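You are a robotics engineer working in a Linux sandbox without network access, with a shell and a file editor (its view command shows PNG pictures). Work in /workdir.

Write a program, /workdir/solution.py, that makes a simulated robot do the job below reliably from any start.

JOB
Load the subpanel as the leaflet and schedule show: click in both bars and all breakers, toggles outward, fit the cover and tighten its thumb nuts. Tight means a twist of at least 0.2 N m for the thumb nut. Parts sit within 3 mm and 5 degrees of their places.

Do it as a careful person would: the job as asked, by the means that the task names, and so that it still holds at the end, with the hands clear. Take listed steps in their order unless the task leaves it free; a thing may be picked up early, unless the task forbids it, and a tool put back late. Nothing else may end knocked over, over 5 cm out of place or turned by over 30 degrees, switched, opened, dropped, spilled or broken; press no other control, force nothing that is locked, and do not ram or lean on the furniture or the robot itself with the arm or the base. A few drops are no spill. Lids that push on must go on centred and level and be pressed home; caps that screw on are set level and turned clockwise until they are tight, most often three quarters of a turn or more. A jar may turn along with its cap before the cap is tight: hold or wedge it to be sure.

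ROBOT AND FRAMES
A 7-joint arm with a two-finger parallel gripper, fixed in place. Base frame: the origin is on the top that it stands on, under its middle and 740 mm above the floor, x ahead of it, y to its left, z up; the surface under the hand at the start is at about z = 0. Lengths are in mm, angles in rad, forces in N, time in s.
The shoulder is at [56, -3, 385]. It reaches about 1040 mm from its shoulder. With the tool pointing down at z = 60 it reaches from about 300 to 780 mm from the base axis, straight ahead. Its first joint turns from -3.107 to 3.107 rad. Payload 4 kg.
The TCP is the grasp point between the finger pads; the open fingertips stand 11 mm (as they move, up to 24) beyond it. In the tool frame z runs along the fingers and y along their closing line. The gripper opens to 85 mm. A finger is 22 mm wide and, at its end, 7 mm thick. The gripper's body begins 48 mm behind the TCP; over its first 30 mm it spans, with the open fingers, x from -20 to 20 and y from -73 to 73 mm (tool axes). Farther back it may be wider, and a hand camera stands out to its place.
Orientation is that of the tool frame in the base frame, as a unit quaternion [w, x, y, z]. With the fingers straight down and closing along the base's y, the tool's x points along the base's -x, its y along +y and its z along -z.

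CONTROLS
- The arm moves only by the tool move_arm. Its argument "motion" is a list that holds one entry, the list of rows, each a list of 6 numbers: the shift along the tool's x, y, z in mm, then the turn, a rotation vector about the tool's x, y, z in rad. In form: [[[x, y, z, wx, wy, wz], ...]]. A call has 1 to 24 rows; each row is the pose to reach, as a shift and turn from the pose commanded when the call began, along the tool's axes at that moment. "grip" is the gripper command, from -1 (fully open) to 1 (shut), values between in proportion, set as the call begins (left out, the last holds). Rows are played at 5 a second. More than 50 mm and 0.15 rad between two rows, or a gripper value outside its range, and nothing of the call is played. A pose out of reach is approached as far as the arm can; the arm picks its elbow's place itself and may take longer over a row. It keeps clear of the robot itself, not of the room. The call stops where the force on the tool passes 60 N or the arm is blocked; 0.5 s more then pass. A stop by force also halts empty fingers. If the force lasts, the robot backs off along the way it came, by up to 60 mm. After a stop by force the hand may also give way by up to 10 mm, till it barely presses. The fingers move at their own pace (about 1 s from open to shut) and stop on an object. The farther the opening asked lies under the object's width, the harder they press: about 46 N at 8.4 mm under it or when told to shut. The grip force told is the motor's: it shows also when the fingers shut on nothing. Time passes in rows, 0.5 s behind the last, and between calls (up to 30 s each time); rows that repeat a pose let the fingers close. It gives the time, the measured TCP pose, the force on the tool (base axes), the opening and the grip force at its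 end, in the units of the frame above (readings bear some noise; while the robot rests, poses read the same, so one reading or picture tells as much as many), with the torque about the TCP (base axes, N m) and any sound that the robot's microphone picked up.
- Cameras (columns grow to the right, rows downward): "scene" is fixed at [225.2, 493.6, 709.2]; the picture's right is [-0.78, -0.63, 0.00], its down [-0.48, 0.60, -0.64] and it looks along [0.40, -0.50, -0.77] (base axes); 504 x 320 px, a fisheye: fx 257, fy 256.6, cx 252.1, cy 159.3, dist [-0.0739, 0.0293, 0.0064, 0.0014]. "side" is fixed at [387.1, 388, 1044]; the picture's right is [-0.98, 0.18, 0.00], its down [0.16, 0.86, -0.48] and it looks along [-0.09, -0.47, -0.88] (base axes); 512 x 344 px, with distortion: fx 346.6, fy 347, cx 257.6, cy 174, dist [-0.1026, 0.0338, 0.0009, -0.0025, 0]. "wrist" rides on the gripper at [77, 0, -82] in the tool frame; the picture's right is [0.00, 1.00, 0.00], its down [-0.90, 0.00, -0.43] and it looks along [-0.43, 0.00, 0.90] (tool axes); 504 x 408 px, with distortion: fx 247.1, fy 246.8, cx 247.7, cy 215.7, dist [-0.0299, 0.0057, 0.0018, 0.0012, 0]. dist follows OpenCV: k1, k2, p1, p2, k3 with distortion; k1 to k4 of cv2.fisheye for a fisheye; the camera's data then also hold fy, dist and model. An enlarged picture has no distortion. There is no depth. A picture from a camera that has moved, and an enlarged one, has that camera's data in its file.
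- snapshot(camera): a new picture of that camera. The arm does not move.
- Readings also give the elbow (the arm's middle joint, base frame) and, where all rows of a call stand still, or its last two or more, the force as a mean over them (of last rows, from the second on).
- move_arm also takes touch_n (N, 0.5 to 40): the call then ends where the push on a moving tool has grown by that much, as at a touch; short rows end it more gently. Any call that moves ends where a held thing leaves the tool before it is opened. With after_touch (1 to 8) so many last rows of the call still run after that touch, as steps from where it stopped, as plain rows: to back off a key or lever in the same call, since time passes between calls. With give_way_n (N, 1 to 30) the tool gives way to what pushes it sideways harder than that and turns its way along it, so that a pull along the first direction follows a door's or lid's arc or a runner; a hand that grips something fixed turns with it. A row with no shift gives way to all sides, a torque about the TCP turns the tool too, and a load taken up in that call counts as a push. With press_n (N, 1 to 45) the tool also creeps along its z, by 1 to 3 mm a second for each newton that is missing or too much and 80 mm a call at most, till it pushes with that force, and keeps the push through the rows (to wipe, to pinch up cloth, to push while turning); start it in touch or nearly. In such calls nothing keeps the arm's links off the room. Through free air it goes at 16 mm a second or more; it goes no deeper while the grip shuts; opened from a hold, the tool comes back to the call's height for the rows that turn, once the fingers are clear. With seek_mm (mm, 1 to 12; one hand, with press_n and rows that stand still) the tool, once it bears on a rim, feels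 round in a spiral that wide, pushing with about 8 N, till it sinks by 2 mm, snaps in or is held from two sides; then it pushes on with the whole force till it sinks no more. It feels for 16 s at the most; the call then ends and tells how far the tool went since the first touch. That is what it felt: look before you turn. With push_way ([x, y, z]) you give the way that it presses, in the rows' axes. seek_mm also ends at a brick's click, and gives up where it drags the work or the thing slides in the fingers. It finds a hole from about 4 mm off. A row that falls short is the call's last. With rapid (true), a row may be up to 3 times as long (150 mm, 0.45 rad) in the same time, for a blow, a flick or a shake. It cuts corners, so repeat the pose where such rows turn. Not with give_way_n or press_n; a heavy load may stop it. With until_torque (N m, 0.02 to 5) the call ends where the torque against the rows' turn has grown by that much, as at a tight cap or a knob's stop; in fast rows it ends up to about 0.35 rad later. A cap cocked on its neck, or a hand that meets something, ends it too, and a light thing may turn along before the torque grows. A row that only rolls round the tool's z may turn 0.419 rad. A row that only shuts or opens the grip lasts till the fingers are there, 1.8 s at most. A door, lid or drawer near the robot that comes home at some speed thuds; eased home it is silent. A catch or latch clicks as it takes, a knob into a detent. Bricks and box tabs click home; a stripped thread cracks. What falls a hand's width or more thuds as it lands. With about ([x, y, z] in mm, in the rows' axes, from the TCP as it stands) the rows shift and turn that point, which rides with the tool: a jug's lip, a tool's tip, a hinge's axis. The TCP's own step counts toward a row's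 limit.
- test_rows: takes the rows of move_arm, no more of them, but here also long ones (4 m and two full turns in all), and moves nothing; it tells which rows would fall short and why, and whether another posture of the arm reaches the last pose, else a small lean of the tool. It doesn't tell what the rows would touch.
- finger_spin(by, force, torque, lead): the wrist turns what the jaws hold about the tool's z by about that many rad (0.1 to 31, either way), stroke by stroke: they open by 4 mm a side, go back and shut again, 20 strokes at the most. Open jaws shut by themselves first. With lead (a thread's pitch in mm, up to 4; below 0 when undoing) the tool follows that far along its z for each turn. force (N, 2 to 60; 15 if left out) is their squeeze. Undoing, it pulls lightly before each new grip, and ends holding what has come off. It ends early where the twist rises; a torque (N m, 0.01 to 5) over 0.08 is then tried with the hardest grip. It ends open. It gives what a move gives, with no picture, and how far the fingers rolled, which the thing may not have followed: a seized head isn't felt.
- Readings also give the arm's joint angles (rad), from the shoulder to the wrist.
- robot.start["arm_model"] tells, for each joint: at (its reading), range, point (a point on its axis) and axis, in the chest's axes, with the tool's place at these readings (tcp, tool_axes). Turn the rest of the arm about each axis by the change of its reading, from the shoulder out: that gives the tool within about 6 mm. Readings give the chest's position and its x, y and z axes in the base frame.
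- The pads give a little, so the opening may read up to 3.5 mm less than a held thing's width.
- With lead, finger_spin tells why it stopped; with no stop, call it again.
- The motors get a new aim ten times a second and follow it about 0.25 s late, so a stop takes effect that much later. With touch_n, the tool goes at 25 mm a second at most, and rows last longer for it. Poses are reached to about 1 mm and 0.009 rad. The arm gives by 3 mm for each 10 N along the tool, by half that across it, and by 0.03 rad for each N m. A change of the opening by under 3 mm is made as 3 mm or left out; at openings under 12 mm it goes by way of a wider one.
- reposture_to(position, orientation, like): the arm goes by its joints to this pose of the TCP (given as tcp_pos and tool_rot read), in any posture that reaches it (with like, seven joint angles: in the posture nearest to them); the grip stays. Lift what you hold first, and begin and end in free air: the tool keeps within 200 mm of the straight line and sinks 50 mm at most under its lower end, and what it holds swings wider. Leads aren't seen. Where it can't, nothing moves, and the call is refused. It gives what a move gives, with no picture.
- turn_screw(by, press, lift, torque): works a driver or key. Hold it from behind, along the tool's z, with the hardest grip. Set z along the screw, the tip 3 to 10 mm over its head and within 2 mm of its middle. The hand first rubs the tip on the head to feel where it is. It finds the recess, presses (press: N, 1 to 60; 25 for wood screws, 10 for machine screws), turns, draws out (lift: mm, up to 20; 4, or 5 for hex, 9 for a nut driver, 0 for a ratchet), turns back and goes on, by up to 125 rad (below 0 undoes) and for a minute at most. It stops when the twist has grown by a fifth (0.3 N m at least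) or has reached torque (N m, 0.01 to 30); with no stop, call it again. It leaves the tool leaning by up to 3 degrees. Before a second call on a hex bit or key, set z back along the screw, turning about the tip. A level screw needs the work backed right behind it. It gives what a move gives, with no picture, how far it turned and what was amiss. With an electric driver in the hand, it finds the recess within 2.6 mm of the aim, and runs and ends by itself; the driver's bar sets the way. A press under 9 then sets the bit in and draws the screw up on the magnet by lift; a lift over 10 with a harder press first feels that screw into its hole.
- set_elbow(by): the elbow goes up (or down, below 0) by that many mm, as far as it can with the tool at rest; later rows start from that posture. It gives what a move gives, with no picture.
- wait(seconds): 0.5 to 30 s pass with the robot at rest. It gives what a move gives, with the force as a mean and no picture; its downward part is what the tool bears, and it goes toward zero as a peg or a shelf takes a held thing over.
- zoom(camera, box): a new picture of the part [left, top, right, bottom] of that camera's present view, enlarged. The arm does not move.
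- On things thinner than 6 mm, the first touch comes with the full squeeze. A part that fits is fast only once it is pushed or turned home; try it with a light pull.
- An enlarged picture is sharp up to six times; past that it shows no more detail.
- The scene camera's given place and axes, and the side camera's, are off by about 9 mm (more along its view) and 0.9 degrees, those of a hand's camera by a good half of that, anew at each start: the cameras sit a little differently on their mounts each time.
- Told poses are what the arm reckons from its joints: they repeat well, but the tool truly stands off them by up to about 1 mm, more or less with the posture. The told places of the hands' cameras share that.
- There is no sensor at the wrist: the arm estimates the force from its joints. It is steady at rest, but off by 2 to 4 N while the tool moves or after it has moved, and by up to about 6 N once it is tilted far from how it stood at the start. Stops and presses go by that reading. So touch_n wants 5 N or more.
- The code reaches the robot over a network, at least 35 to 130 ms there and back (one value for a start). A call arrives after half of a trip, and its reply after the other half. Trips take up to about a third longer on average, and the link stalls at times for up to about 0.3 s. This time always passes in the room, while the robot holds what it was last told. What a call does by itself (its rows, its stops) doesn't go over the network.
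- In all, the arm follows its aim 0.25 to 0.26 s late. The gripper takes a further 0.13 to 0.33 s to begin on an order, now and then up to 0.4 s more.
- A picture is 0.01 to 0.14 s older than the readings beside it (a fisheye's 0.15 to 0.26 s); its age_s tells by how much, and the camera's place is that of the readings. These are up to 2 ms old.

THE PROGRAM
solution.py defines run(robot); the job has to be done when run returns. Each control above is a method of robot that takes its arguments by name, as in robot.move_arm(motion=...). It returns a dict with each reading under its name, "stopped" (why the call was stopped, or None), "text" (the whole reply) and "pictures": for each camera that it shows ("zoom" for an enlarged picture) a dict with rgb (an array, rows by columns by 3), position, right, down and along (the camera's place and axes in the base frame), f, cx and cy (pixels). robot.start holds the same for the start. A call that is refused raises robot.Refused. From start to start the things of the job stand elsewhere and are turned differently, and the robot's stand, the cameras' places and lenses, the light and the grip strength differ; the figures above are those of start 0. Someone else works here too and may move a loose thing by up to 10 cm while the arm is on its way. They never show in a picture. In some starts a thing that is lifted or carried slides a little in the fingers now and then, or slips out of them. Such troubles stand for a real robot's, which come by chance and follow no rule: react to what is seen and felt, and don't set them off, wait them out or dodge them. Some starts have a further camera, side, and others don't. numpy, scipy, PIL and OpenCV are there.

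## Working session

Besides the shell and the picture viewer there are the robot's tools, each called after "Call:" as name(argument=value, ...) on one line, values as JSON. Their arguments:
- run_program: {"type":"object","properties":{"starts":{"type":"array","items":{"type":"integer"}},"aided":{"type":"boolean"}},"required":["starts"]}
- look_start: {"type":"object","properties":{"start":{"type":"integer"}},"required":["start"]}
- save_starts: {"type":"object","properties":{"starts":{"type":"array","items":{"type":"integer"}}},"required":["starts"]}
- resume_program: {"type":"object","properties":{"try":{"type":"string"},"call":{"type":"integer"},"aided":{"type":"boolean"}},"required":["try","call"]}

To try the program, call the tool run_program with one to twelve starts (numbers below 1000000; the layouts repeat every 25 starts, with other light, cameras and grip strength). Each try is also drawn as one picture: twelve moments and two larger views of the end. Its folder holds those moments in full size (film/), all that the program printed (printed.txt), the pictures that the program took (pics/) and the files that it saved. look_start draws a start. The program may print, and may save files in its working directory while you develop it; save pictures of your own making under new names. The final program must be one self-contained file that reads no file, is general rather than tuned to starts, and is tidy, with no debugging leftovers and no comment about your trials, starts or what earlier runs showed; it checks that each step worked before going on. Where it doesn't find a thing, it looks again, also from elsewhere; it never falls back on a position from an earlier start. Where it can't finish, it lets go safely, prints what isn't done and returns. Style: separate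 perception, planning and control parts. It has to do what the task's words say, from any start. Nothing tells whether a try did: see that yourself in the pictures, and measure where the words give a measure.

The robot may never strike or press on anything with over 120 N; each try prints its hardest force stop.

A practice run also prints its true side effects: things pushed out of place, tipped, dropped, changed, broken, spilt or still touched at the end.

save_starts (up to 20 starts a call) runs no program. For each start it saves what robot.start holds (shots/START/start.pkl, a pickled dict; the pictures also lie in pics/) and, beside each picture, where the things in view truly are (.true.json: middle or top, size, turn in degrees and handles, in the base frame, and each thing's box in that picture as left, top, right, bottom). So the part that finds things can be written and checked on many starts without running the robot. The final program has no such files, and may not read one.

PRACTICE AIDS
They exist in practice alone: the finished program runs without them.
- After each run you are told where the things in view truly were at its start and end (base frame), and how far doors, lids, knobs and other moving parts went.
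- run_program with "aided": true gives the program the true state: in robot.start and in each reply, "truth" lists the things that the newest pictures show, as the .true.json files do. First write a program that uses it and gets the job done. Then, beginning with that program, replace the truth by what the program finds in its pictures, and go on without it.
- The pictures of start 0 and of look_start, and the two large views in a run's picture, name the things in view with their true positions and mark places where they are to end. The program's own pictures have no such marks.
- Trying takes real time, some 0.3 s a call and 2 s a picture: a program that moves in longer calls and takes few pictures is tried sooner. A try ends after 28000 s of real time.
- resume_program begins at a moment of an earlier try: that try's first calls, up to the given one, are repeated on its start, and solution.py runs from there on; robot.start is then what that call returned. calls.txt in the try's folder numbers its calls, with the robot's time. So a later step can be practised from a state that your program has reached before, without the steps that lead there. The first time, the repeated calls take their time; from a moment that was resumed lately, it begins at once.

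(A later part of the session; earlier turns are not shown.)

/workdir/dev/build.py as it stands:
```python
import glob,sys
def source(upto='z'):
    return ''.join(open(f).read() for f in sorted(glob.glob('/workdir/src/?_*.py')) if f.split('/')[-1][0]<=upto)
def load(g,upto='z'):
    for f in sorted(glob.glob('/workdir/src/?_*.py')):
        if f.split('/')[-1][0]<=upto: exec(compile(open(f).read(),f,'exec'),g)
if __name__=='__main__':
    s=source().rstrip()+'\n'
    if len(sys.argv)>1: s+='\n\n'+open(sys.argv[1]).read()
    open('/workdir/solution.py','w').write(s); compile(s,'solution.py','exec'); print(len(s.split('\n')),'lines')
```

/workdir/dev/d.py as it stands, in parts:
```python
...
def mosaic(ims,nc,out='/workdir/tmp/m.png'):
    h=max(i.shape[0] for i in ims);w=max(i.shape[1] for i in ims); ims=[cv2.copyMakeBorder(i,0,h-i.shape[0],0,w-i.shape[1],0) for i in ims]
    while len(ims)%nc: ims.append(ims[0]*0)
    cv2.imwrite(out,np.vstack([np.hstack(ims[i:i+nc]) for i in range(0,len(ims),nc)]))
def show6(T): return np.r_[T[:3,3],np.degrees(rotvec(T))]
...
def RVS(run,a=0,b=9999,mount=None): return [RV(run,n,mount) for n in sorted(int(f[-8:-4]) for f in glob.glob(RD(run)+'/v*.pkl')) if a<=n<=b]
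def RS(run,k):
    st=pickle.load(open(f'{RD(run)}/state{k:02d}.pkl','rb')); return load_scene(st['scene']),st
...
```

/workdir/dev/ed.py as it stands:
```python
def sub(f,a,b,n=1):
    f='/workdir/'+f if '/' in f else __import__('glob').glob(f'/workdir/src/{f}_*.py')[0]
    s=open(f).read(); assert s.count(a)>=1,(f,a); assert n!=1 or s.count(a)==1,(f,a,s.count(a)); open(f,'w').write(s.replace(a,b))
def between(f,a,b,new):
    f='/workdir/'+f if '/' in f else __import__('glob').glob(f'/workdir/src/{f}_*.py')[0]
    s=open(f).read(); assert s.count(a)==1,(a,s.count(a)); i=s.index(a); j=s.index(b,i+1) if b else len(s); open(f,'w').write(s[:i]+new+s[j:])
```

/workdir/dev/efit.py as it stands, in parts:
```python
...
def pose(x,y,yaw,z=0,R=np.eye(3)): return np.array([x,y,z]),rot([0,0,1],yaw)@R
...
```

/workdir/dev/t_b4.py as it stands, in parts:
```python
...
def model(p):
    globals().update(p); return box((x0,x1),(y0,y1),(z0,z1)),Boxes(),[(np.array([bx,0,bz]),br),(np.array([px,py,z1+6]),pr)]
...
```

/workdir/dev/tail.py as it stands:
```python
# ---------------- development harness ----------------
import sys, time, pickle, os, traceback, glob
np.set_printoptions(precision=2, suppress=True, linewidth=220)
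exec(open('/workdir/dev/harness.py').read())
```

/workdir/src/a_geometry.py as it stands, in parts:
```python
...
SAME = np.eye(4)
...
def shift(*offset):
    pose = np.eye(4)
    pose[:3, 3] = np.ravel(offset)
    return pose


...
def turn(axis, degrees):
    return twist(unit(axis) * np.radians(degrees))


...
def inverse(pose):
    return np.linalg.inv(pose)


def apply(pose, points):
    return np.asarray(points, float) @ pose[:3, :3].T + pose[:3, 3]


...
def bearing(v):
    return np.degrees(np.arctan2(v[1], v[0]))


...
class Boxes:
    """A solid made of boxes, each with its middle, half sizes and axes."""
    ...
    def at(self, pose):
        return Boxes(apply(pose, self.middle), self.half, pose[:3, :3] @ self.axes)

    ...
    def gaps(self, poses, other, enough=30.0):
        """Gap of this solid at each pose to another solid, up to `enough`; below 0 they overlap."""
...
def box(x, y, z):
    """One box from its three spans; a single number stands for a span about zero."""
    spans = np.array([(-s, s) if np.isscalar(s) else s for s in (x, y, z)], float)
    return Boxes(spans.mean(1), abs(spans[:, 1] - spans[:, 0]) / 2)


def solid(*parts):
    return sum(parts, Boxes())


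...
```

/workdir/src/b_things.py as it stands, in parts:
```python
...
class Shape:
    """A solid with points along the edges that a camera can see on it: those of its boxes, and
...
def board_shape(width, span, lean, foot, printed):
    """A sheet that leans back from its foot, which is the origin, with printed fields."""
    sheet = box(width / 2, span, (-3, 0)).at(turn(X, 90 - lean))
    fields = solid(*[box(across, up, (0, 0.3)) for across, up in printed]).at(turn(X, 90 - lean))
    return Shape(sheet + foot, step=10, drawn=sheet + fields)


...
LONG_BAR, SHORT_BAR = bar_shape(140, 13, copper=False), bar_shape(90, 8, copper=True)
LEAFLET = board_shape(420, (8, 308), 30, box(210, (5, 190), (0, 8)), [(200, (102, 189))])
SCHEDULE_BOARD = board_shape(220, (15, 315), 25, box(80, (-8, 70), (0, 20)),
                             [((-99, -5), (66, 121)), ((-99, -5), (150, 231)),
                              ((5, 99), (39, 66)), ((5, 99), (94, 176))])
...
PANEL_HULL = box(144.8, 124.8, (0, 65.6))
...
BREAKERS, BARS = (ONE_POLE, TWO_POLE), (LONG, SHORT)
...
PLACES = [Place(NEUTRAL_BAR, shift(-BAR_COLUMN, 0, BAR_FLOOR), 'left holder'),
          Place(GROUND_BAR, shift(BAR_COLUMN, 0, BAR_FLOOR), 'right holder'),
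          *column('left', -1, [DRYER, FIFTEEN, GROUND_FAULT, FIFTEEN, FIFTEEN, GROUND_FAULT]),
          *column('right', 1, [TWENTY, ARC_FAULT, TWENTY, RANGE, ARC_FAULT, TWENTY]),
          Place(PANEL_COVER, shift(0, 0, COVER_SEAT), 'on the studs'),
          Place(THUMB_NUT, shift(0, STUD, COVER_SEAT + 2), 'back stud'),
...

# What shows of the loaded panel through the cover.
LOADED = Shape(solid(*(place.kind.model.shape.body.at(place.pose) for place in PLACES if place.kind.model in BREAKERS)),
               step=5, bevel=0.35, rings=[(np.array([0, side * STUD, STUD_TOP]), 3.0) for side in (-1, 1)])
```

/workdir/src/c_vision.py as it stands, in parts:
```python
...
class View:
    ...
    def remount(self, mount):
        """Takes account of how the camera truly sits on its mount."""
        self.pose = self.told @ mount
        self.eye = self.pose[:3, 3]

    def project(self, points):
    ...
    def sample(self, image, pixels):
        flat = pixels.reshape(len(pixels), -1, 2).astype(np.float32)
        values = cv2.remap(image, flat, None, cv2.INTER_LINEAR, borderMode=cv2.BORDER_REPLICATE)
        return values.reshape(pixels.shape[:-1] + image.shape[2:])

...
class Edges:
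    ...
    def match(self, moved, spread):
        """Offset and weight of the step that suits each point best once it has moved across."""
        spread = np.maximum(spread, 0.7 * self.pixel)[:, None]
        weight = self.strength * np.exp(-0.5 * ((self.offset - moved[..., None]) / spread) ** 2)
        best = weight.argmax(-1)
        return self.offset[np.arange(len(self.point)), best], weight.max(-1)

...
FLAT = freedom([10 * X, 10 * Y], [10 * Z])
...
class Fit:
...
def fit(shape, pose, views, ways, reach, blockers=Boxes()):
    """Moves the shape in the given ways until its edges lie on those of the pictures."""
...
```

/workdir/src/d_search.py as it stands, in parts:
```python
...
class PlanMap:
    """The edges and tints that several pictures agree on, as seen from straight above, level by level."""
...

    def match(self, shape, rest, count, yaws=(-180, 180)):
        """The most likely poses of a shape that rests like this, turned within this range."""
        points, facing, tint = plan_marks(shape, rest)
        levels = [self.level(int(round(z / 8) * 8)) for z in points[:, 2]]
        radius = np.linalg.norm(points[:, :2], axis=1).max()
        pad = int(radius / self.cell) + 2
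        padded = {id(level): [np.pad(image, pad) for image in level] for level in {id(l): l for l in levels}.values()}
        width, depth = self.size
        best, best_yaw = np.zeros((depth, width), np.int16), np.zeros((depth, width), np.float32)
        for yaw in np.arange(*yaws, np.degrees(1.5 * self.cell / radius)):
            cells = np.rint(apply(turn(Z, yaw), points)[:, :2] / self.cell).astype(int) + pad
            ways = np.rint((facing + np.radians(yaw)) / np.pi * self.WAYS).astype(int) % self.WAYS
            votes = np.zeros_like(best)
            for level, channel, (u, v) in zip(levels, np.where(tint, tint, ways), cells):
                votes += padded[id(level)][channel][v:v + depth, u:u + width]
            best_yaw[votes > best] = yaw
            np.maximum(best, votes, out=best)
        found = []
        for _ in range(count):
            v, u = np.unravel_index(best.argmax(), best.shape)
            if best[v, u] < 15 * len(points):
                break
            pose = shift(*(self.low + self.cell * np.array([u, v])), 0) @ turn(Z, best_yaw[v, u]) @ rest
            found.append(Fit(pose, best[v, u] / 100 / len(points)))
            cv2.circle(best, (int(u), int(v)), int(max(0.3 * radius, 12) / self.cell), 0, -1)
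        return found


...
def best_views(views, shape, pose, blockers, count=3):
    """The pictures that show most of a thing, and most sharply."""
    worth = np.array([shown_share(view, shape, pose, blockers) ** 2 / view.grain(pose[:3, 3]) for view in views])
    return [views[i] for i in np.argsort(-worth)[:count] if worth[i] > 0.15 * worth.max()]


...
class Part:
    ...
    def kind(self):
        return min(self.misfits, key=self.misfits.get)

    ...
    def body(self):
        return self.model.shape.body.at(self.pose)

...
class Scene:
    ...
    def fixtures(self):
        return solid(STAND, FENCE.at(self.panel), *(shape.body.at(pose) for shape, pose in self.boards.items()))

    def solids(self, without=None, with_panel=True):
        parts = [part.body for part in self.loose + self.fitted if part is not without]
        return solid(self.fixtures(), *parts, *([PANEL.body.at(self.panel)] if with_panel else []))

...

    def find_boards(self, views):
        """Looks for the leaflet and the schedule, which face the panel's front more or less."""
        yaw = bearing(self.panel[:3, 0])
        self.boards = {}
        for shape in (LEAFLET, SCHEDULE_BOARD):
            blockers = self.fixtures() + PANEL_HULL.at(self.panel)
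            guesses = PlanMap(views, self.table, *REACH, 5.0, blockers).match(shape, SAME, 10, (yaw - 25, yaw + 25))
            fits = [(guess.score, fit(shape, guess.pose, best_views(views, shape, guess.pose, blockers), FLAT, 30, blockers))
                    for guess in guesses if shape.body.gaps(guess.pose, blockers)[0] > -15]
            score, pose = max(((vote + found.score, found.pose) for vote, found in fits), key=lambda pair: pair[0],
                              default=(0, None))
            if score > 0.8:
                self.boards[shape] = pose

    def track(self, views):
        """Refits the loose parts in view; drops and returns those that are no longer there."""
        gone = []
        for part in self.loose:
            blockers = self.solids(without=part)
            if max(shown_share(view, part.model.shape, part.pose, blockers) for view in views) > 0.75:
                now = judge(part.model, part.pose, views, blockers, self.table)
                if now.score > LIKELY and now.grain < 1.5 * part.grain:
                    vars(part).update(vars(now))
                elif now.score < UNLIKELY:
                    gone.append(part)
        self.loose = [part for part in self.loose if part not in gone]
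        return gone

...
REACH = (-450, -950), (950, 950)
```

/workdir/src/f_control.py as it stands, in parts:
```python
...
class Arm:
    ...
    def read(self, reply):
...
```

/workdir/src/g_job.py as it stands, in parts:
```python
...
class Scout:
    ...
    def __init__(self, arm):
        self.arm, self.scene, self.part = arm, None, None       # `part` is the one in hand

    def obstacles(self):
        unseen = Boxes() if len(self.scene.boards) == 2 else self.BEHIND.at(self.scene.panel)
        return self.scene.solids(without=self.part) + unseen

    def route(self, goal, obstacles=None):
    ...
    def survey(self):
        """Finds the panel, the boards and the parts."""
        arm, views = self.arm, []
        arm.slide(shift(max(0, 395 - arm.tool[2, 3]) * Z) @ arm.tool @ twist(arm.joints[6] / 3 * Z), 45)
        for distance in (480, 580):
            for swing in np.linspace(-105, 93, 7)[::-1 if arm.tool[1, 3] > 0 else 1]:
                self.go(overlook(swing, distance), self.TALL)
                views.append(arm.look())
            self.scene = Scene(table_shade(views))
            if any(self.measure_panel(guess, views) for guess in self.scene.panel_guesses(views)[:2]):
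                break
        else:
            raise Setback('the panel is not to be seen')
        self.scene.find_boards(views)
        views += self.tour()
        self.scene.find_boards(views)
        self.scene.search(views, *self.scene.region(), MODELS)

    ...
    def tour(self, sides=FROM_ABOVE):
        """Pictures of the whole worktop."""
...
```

View /workdir/tmp/m.png

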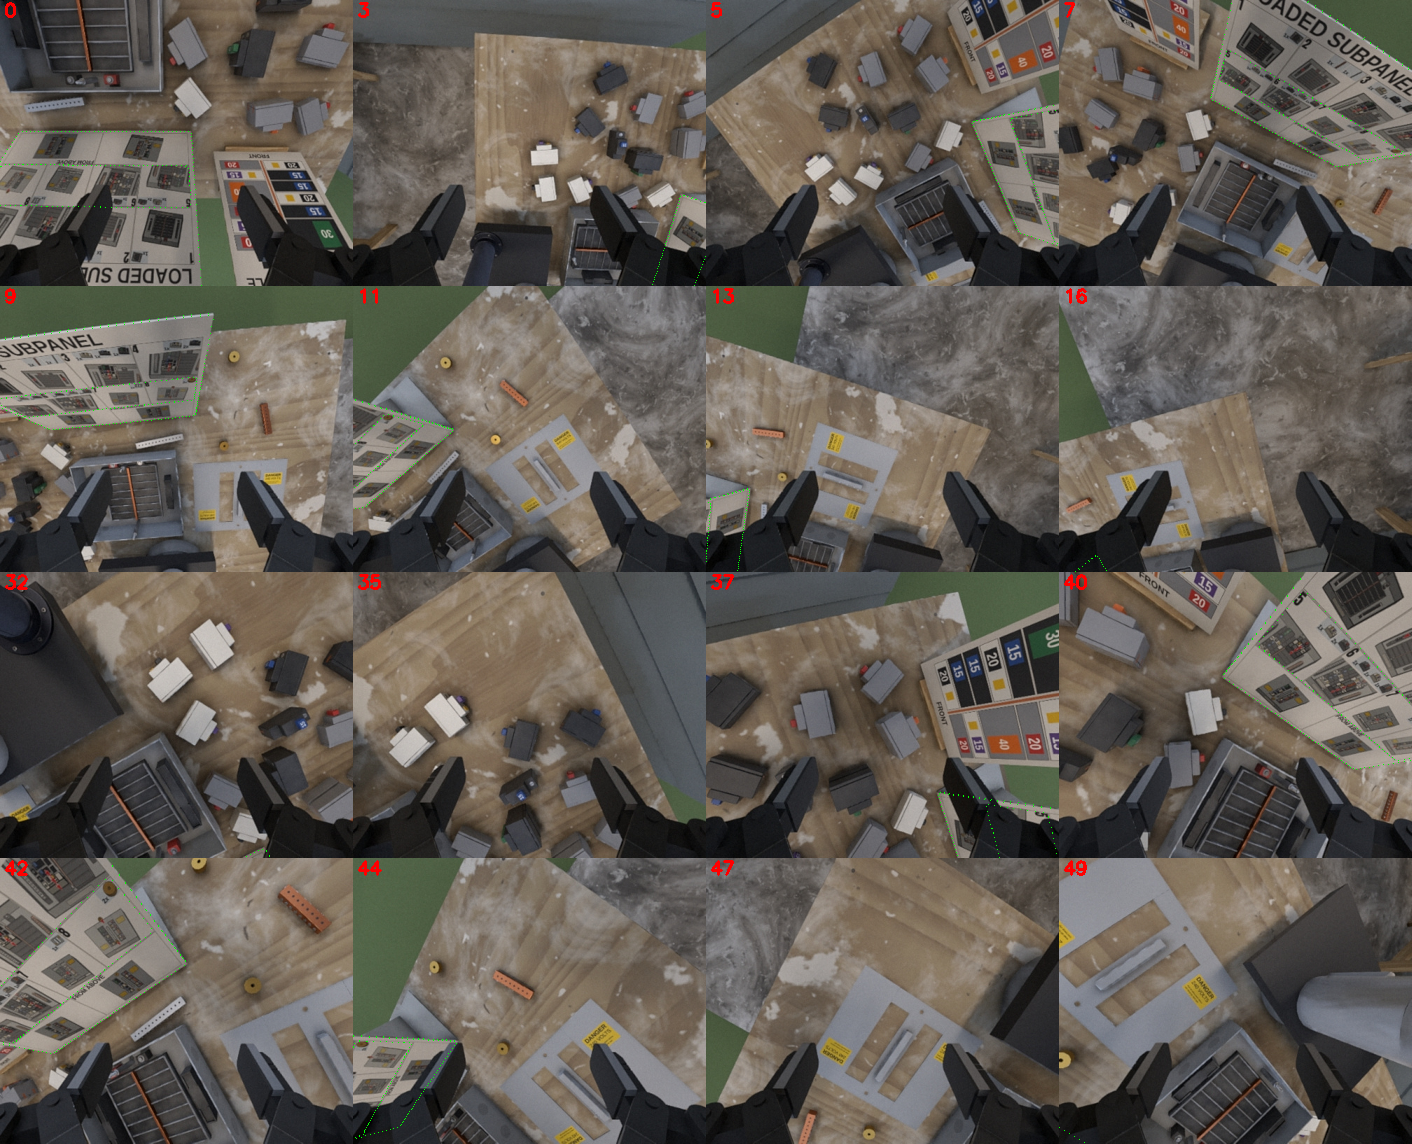

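```bash
cd /workdir && cat > dev/t_b2.py <<'EOF'
from d import *
run=sys.argv[1]
views=[v for v in RVS(run,1,int(sys.argv[2])) if 'dist' in v.d]
self,st=RS(run,0)
for v in views: v.remount(st['mount'])
yaw = bearing(self.panel[:3, 0])
self.boards = {}
for shape in (LEAFLET, SCHEDULE_BOARD):
    blockers = self.fixtures() + PANEL_HULL.at(self.panel)
    guesses = PlanMap(views, self.table, *REACH, 5.0, blockers).match(shape, SAME, 10, (yaw - 25, yaw + 25))
    fits=[]
    for g in guesses:
        gap=shape.body.gaps(g.pose, blockers)[0]
        bv=best_views(views, shape, g.pose, blockers)
        f=fit(shape, g.pose, bv, FLAT, 30, blockers)
        print(round(g.score,2),show6(inverse(self.panel)@g.pose),round(gap),[v.n for v in bv],round(f.score,2),round(f.seen,2),show6(inverse(self.panel)@f.pose))
        if gap>-15: fits.append((g.score+f.score,f.pose))
    s,p=max(fits,key=lambda x:x[0]); self.boards[shape]=p
    print()
EOF
python dev/t_b2.py 025_start8 49; cat dev/layouts.py | head -40; ls data | tr '\n' ' '; ls data/0
```

```text
0.51 [ -0.3  219.27   0.     0.     0.     0.1 ] 30 [7, 9, 42] 0.55 1.8 [  0.17 219.08   0.     0.     0.    -0.12]
0.37 [-100.3   219.33    0.      0.      0.      0.1 ] 30 [7, 40, 9] 0.37 1.66 [-107.77  220.05    0.      0.      0.     -0.26]
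0.35 [ 84.7  224.21   0.     0.     0.     0.1 ] 30 [9, 7, 42] 0.36 1.84 [ 93.24 218.67   0.     0.     0.    -0.12]
0.34 [ -50.52 -120.7     0.      0.      0.     -3.04] -44 [7, 5, 32] 0.17 0.85 [ -38.15 -118.28    0.      0.      0.     -2.36]
0.32 [-20.4   74.28   0.     0.     0.     1.67] -47 [7, 9, 40] 0.18 1.43 [-22.56  68.87   0.     0.     0.    -2.45]
0.32 [  64.48 -115.77    0.      0.      0.      1.67] -46 [7, 9, 49] 0.2 0.65 [  58.95 -118.09    0.      0.      0.     -2.04]
0.3 [ 144.45 -170.83    0.      0.      0.     -4.61] -10 [49, 11, 9] 0.17 0.65 [ 155.13 -176.51    0.      0.      0.     -2.49]
0.29 [-210.3  224.4    0.     0.     0.     0.1] 30 [7, 40, 5] 0.35 1.45 [-212.18  216.85    0.      0.      0.      0.56]
0.29 [ 289.44 -185.92    0.      0.      0.     -3.04] -8 [49, 13, 11] 0.18 1.08 [ 264.16 -180.72    0.      0.      0.     -3.  ]
0.28 [194.59  44.14   0.     0.     0.   -10.88] -60 [9, 42, 11] 0.13 1.48 [224.81  37.6    0.     0.     0.    -3.09]

0.37 [104.71 234.2    0.     0.     0.    -0.92] -16 [9, 42, 11] 0.25 0.77 [ 99.44 233.95   0.     0.     0.     0.03]
0.37 [ 79.63 109.22   0.     0.     0.     3.9 ] -20 [9, 42, 7] 0.18 1.38 [86.49 96.87  0.    0.    0.    8.26]
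0.37 [-110.31  204.34    0.      0.      0.     -3.32] -15 [40, 7, 9] 0.19 2.06 [-120.56  200.21    0.      0.      0.     -3.27]
0.36 [-415.27  269.54    0.      0.      0.      1.49] 30 [37, 7, 5] 0.42 1.32 [-388.42  269.43    0.      0.      0.     -0.29]
0.36 [-50.31 199.3    0.     0.     0.    -3.32] -15 [7, 40, 9] 0.19 2.28 [-27.26 195.66   0.     0.     0.     0.5 ]
0.36 [29.62 99.25  0.    0.    0.    1.49] -22 [9, 7, 42] 0.23 1.23 [19.9  92.57  0.    0.    0.    1.51]
0.35 [-140.54 -155.64    0.      0.      0.      6.31] -20 [32, 5, 3] 0.12 1.39 [-146.6  -144.22    0.      0.      0.      7.36]
0.35 [ -40.53 -130.71    0.      0.      0.     -5.73] -35 [7, 5, 32] 0.17 0.95 [ -44.34 -129.39    0.      0.      0.    -10.91]
0.34 [   9.46 -145.74    0.      0.      0.      6.31] -23 [49, 5, 7] 0.22 1.3 [  -6.36 -161.17    0.      0.      0.      5.27]
0.33 [ -0.3  214.27   0.     0.     0.    11.13] -16 [7, 9, 40] 0.19 1.75 [ -9.09 220.52   0.     0.     0.     7.83]

import json,glob,numpy as np,cv2
def things(s):
    T={}
    for f in glob.glob(f'/workdir/shots/{s}/pics/*.true.json'):
        for t in json.load(open(f))['things']: T[(t['name'],tuple(t['centre']))]=t
    return list(T.values())
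if __name__=='__main__':
    ims=[]
    for s in range(25):
        im=np.full((400,300,3),255,np.uint8); f=lambda x,y:(int((x+350)/4),int(200-y/4.4))
        f=lambda x,y:(int((x+350)/4.2),int(200-y/4.2))
        for t in things(s):
            c=np.array(t['centre']);sz=t['size'];a=np.radians(t['yaw'])
            if 'breaker' in t['name'] and t['tilt']>45: sz=[76,68]
            R=np.array([[np.cos(a),-np.sin(a)],[np.sin(a),np.cos(a)]])
            P=np.array([[1,1],[1,-1],[-1,-1],[-1,1]])*np.array(sz[:2])/2@R.T+c[:2]
            col=(0,0,0) if 'breaker' in t['name'] else (0,0,255) if 'bar' in t['name'] else (255,0,0) if 'cover' in t['name'] else (0,150,0)
            cv2.polylines(im,[np.array([f(*p) for p in P])],True,col,1 if t['tilt']>45 else 2)
        cv2.circle(im,f(60,0),15,(128,128,128),-1); cv2.putText(im,f'{s} n={len(things(s))}',(4,16),0,.6,(0,0,0),1); im[-1]=0;im[:,-1]=0
        ims.append(im)
    while len(ims)%7: ims.append(im*0+255)
    cv2.imwrite('/workdir/tmp/lay.png',np.vstack([np.hstack(ims[i:i+7]) for i in range(0,len(ims),7)]))
0 1 11 13 15 18 2 20 22 3 4 5 6 7 8 calls.txt
film
film.png
p0.pkl
p0.png
p1.pkl
p1.png
p2.pkl
p2.png
p3.pkl
p3.png
pics
printed.txt
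r0.pkl
r0.png
r1.pkl
r1.png
r2.pkl
r2.png
r3.pkl
r3.png
r4.pkl
r4.png
r5.pkl
r5.png
r6.pkl
r6.png
solution.py
z0.pkl
z0.png
z1.pkl
z1.png
z2.pkl
z2.png
z3.pkl
z3.png
```

```bash
cd /workdir && cat > dev/t_b3.py <<'EOF'
from d import *
ims=[]
for run in ['025_start8','025_start0','025_start1','025_start2']:
    sc,st=RS(run,0)
    views=[v for v in RVS(run,1,st['calls']) if 'dist' in v.d]
    for v in views: v.remount(st['mount'])
    P=sc.boards.get(SCHEDULE_BOARD,sc.panel@shift(-388.4,269.4,0))
    print(run,[show6(inverse(sc.panel)@p) for p in sc.boards.values()])
    bv=best_views(views,SCHEDULE_BOARD,P,Boxes()); f=fit(SCHEDULE_BOARD,P,bv,FLAT,5); print(f.score,f.weight,f.seen)
    # rectify
    T=f.pose@turn(X,65)
    xs,ys=np.meshgrid(np.arange(-130,130,.5),np.arange(335,-5,-.5))
    pts=apply(T,np.stack([xs,ys,0*xs],-1))
    for v in bv[:1]:
        im=v.sample(v.rgb,v.project(pts))[:,:,::-1].copy()
        for p in apply(inverse(T)@f.pose,SCHEDULE_BOARD.points): cv2.circle(im,(int((p[0]+130)*2),int((335-p[1])*2)),1,(0,255,0),-1)
        ims.append(cv2.resize(im,None,fx=.75,fy=.75))
mosaic(ims,4)
EOF
python dev/t_b3.py
```

```text
025_start8 [array([  0.2 , 219.04,   0.  ,   0.  ,   0.  ,  -0.11])]
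0.44173564188187286 427.28942674545164 1.3214285714285714
025_start0 [array([ -2.34, 204.59,   0.  ,   0.  ,   0.  ,  -1.06]), array([-358.8 ,  272.43,    0.  ,    0.  ,    0.  ,   -1.29])]
0.6344326515637861 1375.280075419129 1.6785714285714286
025_start1 [array([  7.22, 244.84,   0.  ,   0.  ,   0.  ,   0.82]), array([-337.46,  279.76,    0.  ,    0.  ,    0.  ,    1.83])]
0.5637090207293706 1078.0927894455774 1.6964285714285714
025_start2 [array([-35.2 , 211.03,   0.  ,   0.  ,   0.  ,  -2.13]), array([-395.22,  275.05,    0.  ,    0.  ,    0.  ,    0.72])]
0.45933362660356675 408.4059407269039 1.1830357142857142
```

View /workdir/tmp/m.png

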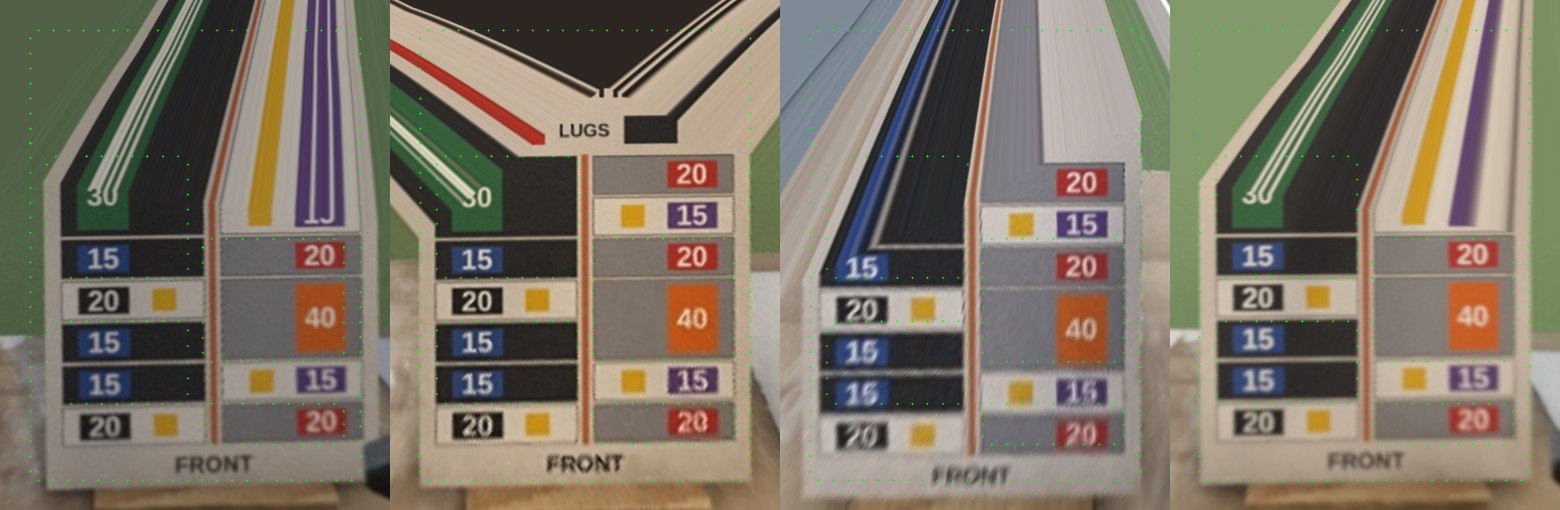

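```bash
cd /workdir && ls -d runs/*/state00.pkl | tr '\n' ' '; cat > /tmp/e.py <<'EOF'
exec(open('/workdir/dev/ed.py').read())
between('b',"SCHEDULE_BOARD = board_shape(","STAND =","")
sub('b',"""    fields = solid(*[box(across, up, (0, 0.3)) for across, up in printed]).at(turn(X, 90 - lean))
    return Shape(sheet + foot, step=10, drawn=sheet + fields)
""","""    return Shape(sheet + foot, step=10, drawn=sheet + printed.at(turn(X, 90 - lean)))
""")
sub('b',"""LEAFLET = board_shape(420, (8, 308), 30, box(210, (5, 190), (0, 8)), [(200, (102, 189))])
""","""LEAFLET = board_shape(420, (8, 308), 30, box(210, (5, 190), (0, 8)), box(200, (102, 189), (0, 0.3)))
""")
sub('b',"""


# What shows of the loaded""","""

def schedule_entry(place):
    \"\"\"The field that the schedule shows for a breaker, and the label in it.\"\"\"
    side, (_, along, _) = np.sign(place.pose[0, 3]), place.pose[:3, 3]
    half = 1.083 * place.kind.model.shape.high[1] - 0.4
    entry = box((5 * side, 99 * side), half, (0, 0.3)) + box((55 * side, 89 * side), half - 5, (0.3, 0.6))
    return entry.at(shift(0, 135.5 + 1.083 * along, 0))


SCHEDULE_BOARD = board_shape(220, (15, 315), 25, box(80, (-8, 70), (0, 20)),
                             solid(*(schedule_entry(place) for place in PLACES if place.kind.model in BREAKERS)))
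# What shows of the loaded""")
EOF
python /tmp/e.py; cat > dev/t_b2.py <<'EOF'
from d import *
ims=[]
for f in sorted(glob.glob('/workdir/runs/*/state00.pkl')):
    run=f.split('/')[-2]
    self,st=RS(run,0)
    views=[v for v in RVS(run,1,st['calls']) if 'dist' in v.d]
    if len(views)<10: continue
    for v in views: v.remount(st['mount'])
    yaw = bearing(self.panel[:3, 0])
    self.boards = {}
    for shape in (LEAFLET, SCHEDULE_BOARD):
        t=time.time()
        blockers = self.fixtures() + PANEL_HULL.at(self.panel)
        guesses = PlanMap(views, self.table, *REACH, 5.0, blockers).match(shape, SAME, 10, (yaw - 25, yaw + 25))
        fits=[]
        for g in guesses:
            gap=shape.body.gaps(g.pose, blockers)[0]
            if gap<-15: continue
            bv=best_views(views, shape, g.pose, blockers)
            f=fit(shape, g.pose, bv, FLAT, 30, blockers)
            fits.append((g.score+f.score,f.pose,g,f))
        fits.sort(key=lambda x:-x[0]); self.boards[shape]=fits[0][1]
        print(run,' | '.join(f"{g.score:.2f}+{f.score:.2f} w{f.weight:.0f} {show6(inverse(self.panel)@f.pose)[[0,1,5]].round()}" for s,p,g,f in fits[:3]),round(time.time()-t,1))
    P=fits[0][1]; T=P@turn(X,65)
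    xs,ys=np.meshgrid(np.arange(-130,130,1.),np.arange(260,-5,-1.))
    pts=apply(T,np.stack([xs,ys,0*xs],-1)); v=best_views(views,shape,P,Boxes())[0]
    im=v.sample(v.rgb,v.project(pts))[:,:,::-1].copy()
    for p in apply(inverse(T)@P,SCHEDULE_BOARD.points): cv2.circle(im,(int((p[0]+130)),int((260-p[1]))),0,(0,255,0),-1)
    ims.append(im)
mosaic(ims,5)
EOF
python dev/t_b2.py
```

```text
runs/018_start8/state00.pkl runs/020_start8/state00.pkl runs/024_start2/state00.pkl runs/024_start8/state00.pkl runs/025_start0/state00.pkl runs/025_start1/state00.pkl runs/025_start2/state00.pkl runs/025_start8/state00.pkl 018_start8 0.46+0.46 w722 [  2. 219.   0.] | 0.36+0.32 w105 [-66. 220.  -0.] | 0.32+0.30 w38 [ 76. 219.  -0.] 1.7
018_start8 0.33+0.54 w1905 [-376.  271.    0.] | 0.30+0.19 w-531 [-473. -429.   -0.] | 0.32+0.17 w-1186 [-122.  225.  -15.] 2.4
020_start8 0.49+0.46 w815 [  1. 218.  -0.] | 0.38+0.39 w489 [-72. 219.  -0.] | 0.34+0.31 w182 [ 80. 218.  -1.] 2.0
020_start8 0.32+0.20 w-909 [-105.  231.   -5.] | 0.31+0.17 w-1606 [  2. 216. -12.] 2.3
024_start2 0.41+0.48 w827 [-36. 211.  -2.] | 0.34+0.36 w215 [-133.  214.   -2.] | 0.36+0.31 w41 [ 38. 209.  -2.] 2.0
024_start2 0.34+0.07 w-3179 [373.  23. -18.] | 0.29+0.11 w-3214 [224. 100.  -0.] | 0.32+0.06 w-3488 [289.  34. -13.] 2.7
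024_start8 0.50+0.55 w1210 [ -2. 219.  -0.] | 0.38+0.38 w436 [-92. 219.  -0.] | 0.35+0.39 w472 [107. 219.   0.] 1.9
024_start8 0.30+0.58 w2593 [-378.  268.   -0.] | 0.32+0.18 w-503 [-17. 239.  -6.] | 0.33+0.16 w-1009 [-111.  237.  -11.] 2.6
025_start0 0.50+0.68 w1784 [ -2. 205.  -1.] | 0.43+0.45 w696 [-103.  207.   -1.] | 0.32+0.41 w501 [126. 203.  -1.] 1.9
025_start0 0.42+0.64 w4176 [-359.  273.   -2.] | 0.32+0.35 w732 [-393.  274.   -2.] | 0.35+0.23 w-944 [ 27. 181.  -3.] 3.3
025_start1 0.53+0.50 w975 [  7. 245.   1.] | 0.37+0.40 w527 [-100.  244.    1.] | 0.34+0.40 w519 [115. 246.   1.] 2.0
025_start1 0.34+0.54 w2595 [-337.  277.    2.] | 0.30+0.24 w-551 [ 12. 252.  -1.] | 0.30+0.09 w-3159 [379.   7. -37.] 3.1
025_start2 0.41+0.46 w735 [-35. 211.  -2.] | 0.35+0.35 w149 [-162.  216.   -2.] | 0.32+0.32 w37 [ 43. 208.  -2.] 2.2
025_start2 0.34+0.06 w-3233 [362.  17. -26.] | 0.28+0.12 w-3154 [226.  94.   3.] | 0.34+0.06 w-3920 [281.  51. -13.] 3.0
025_start8 0.51+0.55 w1173 [  0. 219.  -0.] | 0.37+0.37 w273 [-108.  220.   -0.] | 0.35+0.36 w362 [ 93. 219.  -0.] 2.0
025_start8 0.32+0.20 w-1427 [ 20. 202.  -1.] | 0.31+0.17 w-1676 [-137.  223.  -13.] 2.9
```

View /workdir/tmp/m.png

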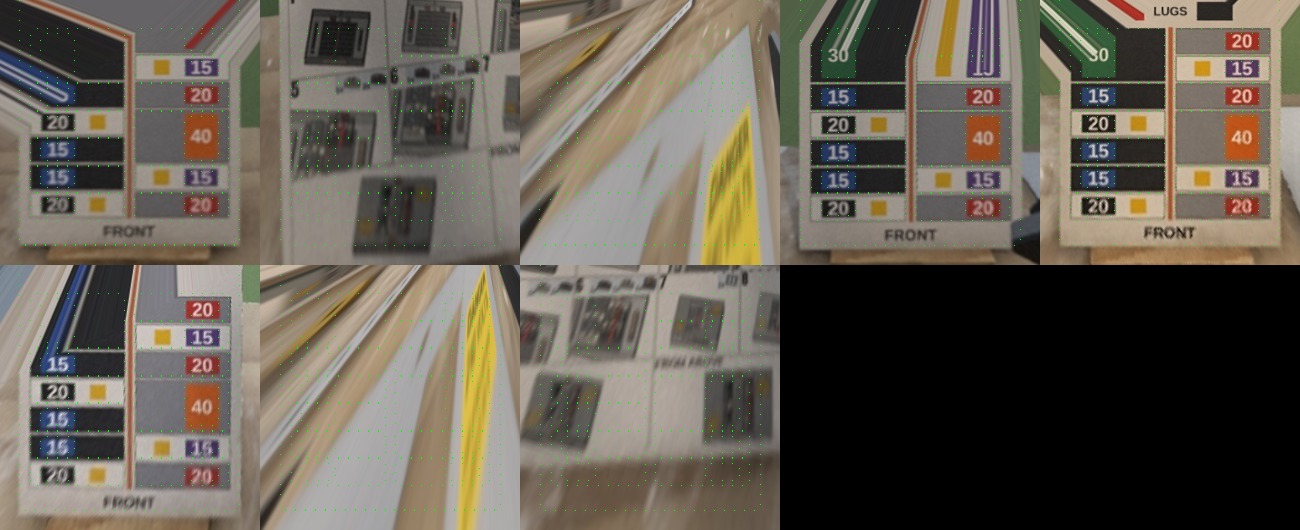

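```bash
cd /workdir && cat > /tmp/e.py <<'EOF'
exec(open('/workdir/dev/ed.py').read())
between('d',"    def find_boards(","    def track(",'''    def find_boards(self, views):
        """Looks for the leaflet and the schedule, which stand behind the panel and face its front."""
        guesses = [self.panel @ shift(x, y, 0) for x in range(-500, 501, 40) for y in (210, 250, 290)]
        self.boards = {}
        for shape in (LEAFLET, SCHEDULE_BOARD):
            blockers = self.fixtures() + PANEL_HULL.at(self.panel)
            fits = [fit(shape, guess, best_views(views, shape, guess, blockers, 2), FLAT, 30, blockers)
                    for guess, gap in zip(guesses, shape.body.gaps(guesses, blockers)) if gap > -15]
            found = max(fits, key=lambda each: each.weight, default=Fit(SAME))
            if found.score > 0.4:
                self.boards[shape] = found.pose

''')
sub('d','''    def match(self, shape, rest, count, yaws=(-180, 180)):
        """The most likely poses of a shape that rests like this, turned within this range."""''','''    def match(self, shape, rest, count):
        """The most likely poses of a shape that rests like this."""''')
sub('d',"np.arange(*yaws, np.degrees","np.arange(-180, 180, np.degrees")
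EOF
python /tmp/e.py; cat > dev/t_b2.py <<'EOF'
from d import *
ims=[]
for f in sorted(glob.glob('/workdir/runs/*/state00.pkl')):
    run=f.split('/')[-2]
    self,st=RS(run,0)
    views=[v for v in RVS(run,1,st['calls']) if 'dist' in v.d]
    if len(views)<10: continue
    for v in views: v.remount(st['mount'])
    for vs in (views[:7],views):
        t=time.time(); self.find_boards(vs); bl=Boxes()
        print(run,len(vs),[(show6(inverse(self.panel)@p)[[0,1,5]].round(),round(fit(s,p,best_views(vs,s,p,bl,2),FLAT,1.2).score,2)) for s,p in self.boards.items()],round(time.time()-t,1))
EOF
python dev/t_b2.py
```

```text
018_start8 7 [(array([  3., 217.,   0.]), np.float64(0.45)), (array([-376.,  273.,    1.]), np.float64(0.53))] 7.0
018_start8 13 [(array([  3., 217.,   0.]), np.float64(0.45)), (array([-376.,  273.,    1.]), np.float64(0.53))] 7.3
020_start8 7 [(array([  2., 219.,  -0.]), np.float64(0.5)), (array([-376.,  272.,    1.]), np.float64(0.5))] 7.1
020_start8 15 [(array([  2., 219.,  -0.]), np.float64(0.5)), (array([-376.,  274.,   -1.]), np.float64(0.55))] 7.8
024_start2 7 [(array([-36., 211.,  -2.]), np.float64(0.48)), (array([-396.,  274.,    1.]), np.float64(0.57))] 7.4
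024_start2 15 [(array([-36., 211.,  -2.]), np.float64(0.49)), (array([-395.,  276.,    1.]), np.float64(0.52))] 7.6
024_start8 7 [(array([ -2., 219.,  -0.]), np.float64(0.57)), (array([-378.,  268.,   -0.]), np.float64(0.59))] 7.4
024_start8 15 [(array([ -2., 219.,  -0.]), np.float64(0.57)), (array([-378.,  268.,   -1.]), np.float64(0.57))] 8.0
025_start0 7 [(array([ -2., 205.,  -1.]), np.float64(0.68)), (array([-359.,  272.,   -2.]), np.float64(0.65))] 6.2
025_start0 15 [(array([ -2., 205.,  -1.]), np.float64(0.68)), (array([-359.,  272.,   -2.]), np.float64(0.65))] 6.9
025_start1 7 [(array([  7., 244.,   0.]), np.float64(0.49)), (array([-338.,  277.,    2.]), np.float64(0.57))] 8.1
025_start1 15 [(array([  7., 244.,   0.]), np.float64(0.49)), (array([-337.,  277.,    2.]), np.float64(0.55))] 8.4
025_start2 7 [(array([-35., 212.,  -2.]), np.float64(0.48)), (array([-396.,  275.,    2.]), np.float64(0.52))] 7.2
025_start2 15 [(array([-36., 211.,  -2.]), np.float64(0.47)), (array([-395.,  277.,    1.]), np.float64(0.51))] 7.3
025_start8 7 [(array([ -1., 219.,  -0.]), np.float64(0.58)), (array([-378.,  269.,   -0.]), np.float64(0.57))] 6.9
025_start8 15 [(array([ -1., 219.,  -0.]), np.float64(0.58)), (array([-377.,  270.,   -0.]), np.float64(0.57))] 7.6
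```

```bash
cd /workdir && cat > /tmp/e.py <<'EOF'
exec(open('/workdir/dev/ed.py').read())
sub('d',"if found.score > 0.4:\n                self.boards","if found.score > 0.35:\n                self.boards")
sub('g',"""        unseen = Boxes() if len(self.scene.boards) == 2 else self.BEHIND.at(self.scene.panel)
        return self.scene.solids(without=self.part) + unseen
""","""        return self.scene.solids(without=self.part) + self.unseen
""")
sub('g',"""       # `part` is the one in hand
""","""       # `part` is the one in hand
        self.unseen = Boxes()                                   # room to keep out of for now
""")
sub('g',"""        views += self.tour()
        self.scene.find_boards(views)
""","""        if len(self.scene.boards) < 2:
            self.unseen = self.BEHIND.at(self.scene.panel)
            views += self.tour()
            self.scene.find_boards(views)
            self.unseen = Boxes()
        views += self.tour()
""")
EOF
python /tmp/e.py; python dev/build.py dev/tail.py
```

```text
1896 lines
```

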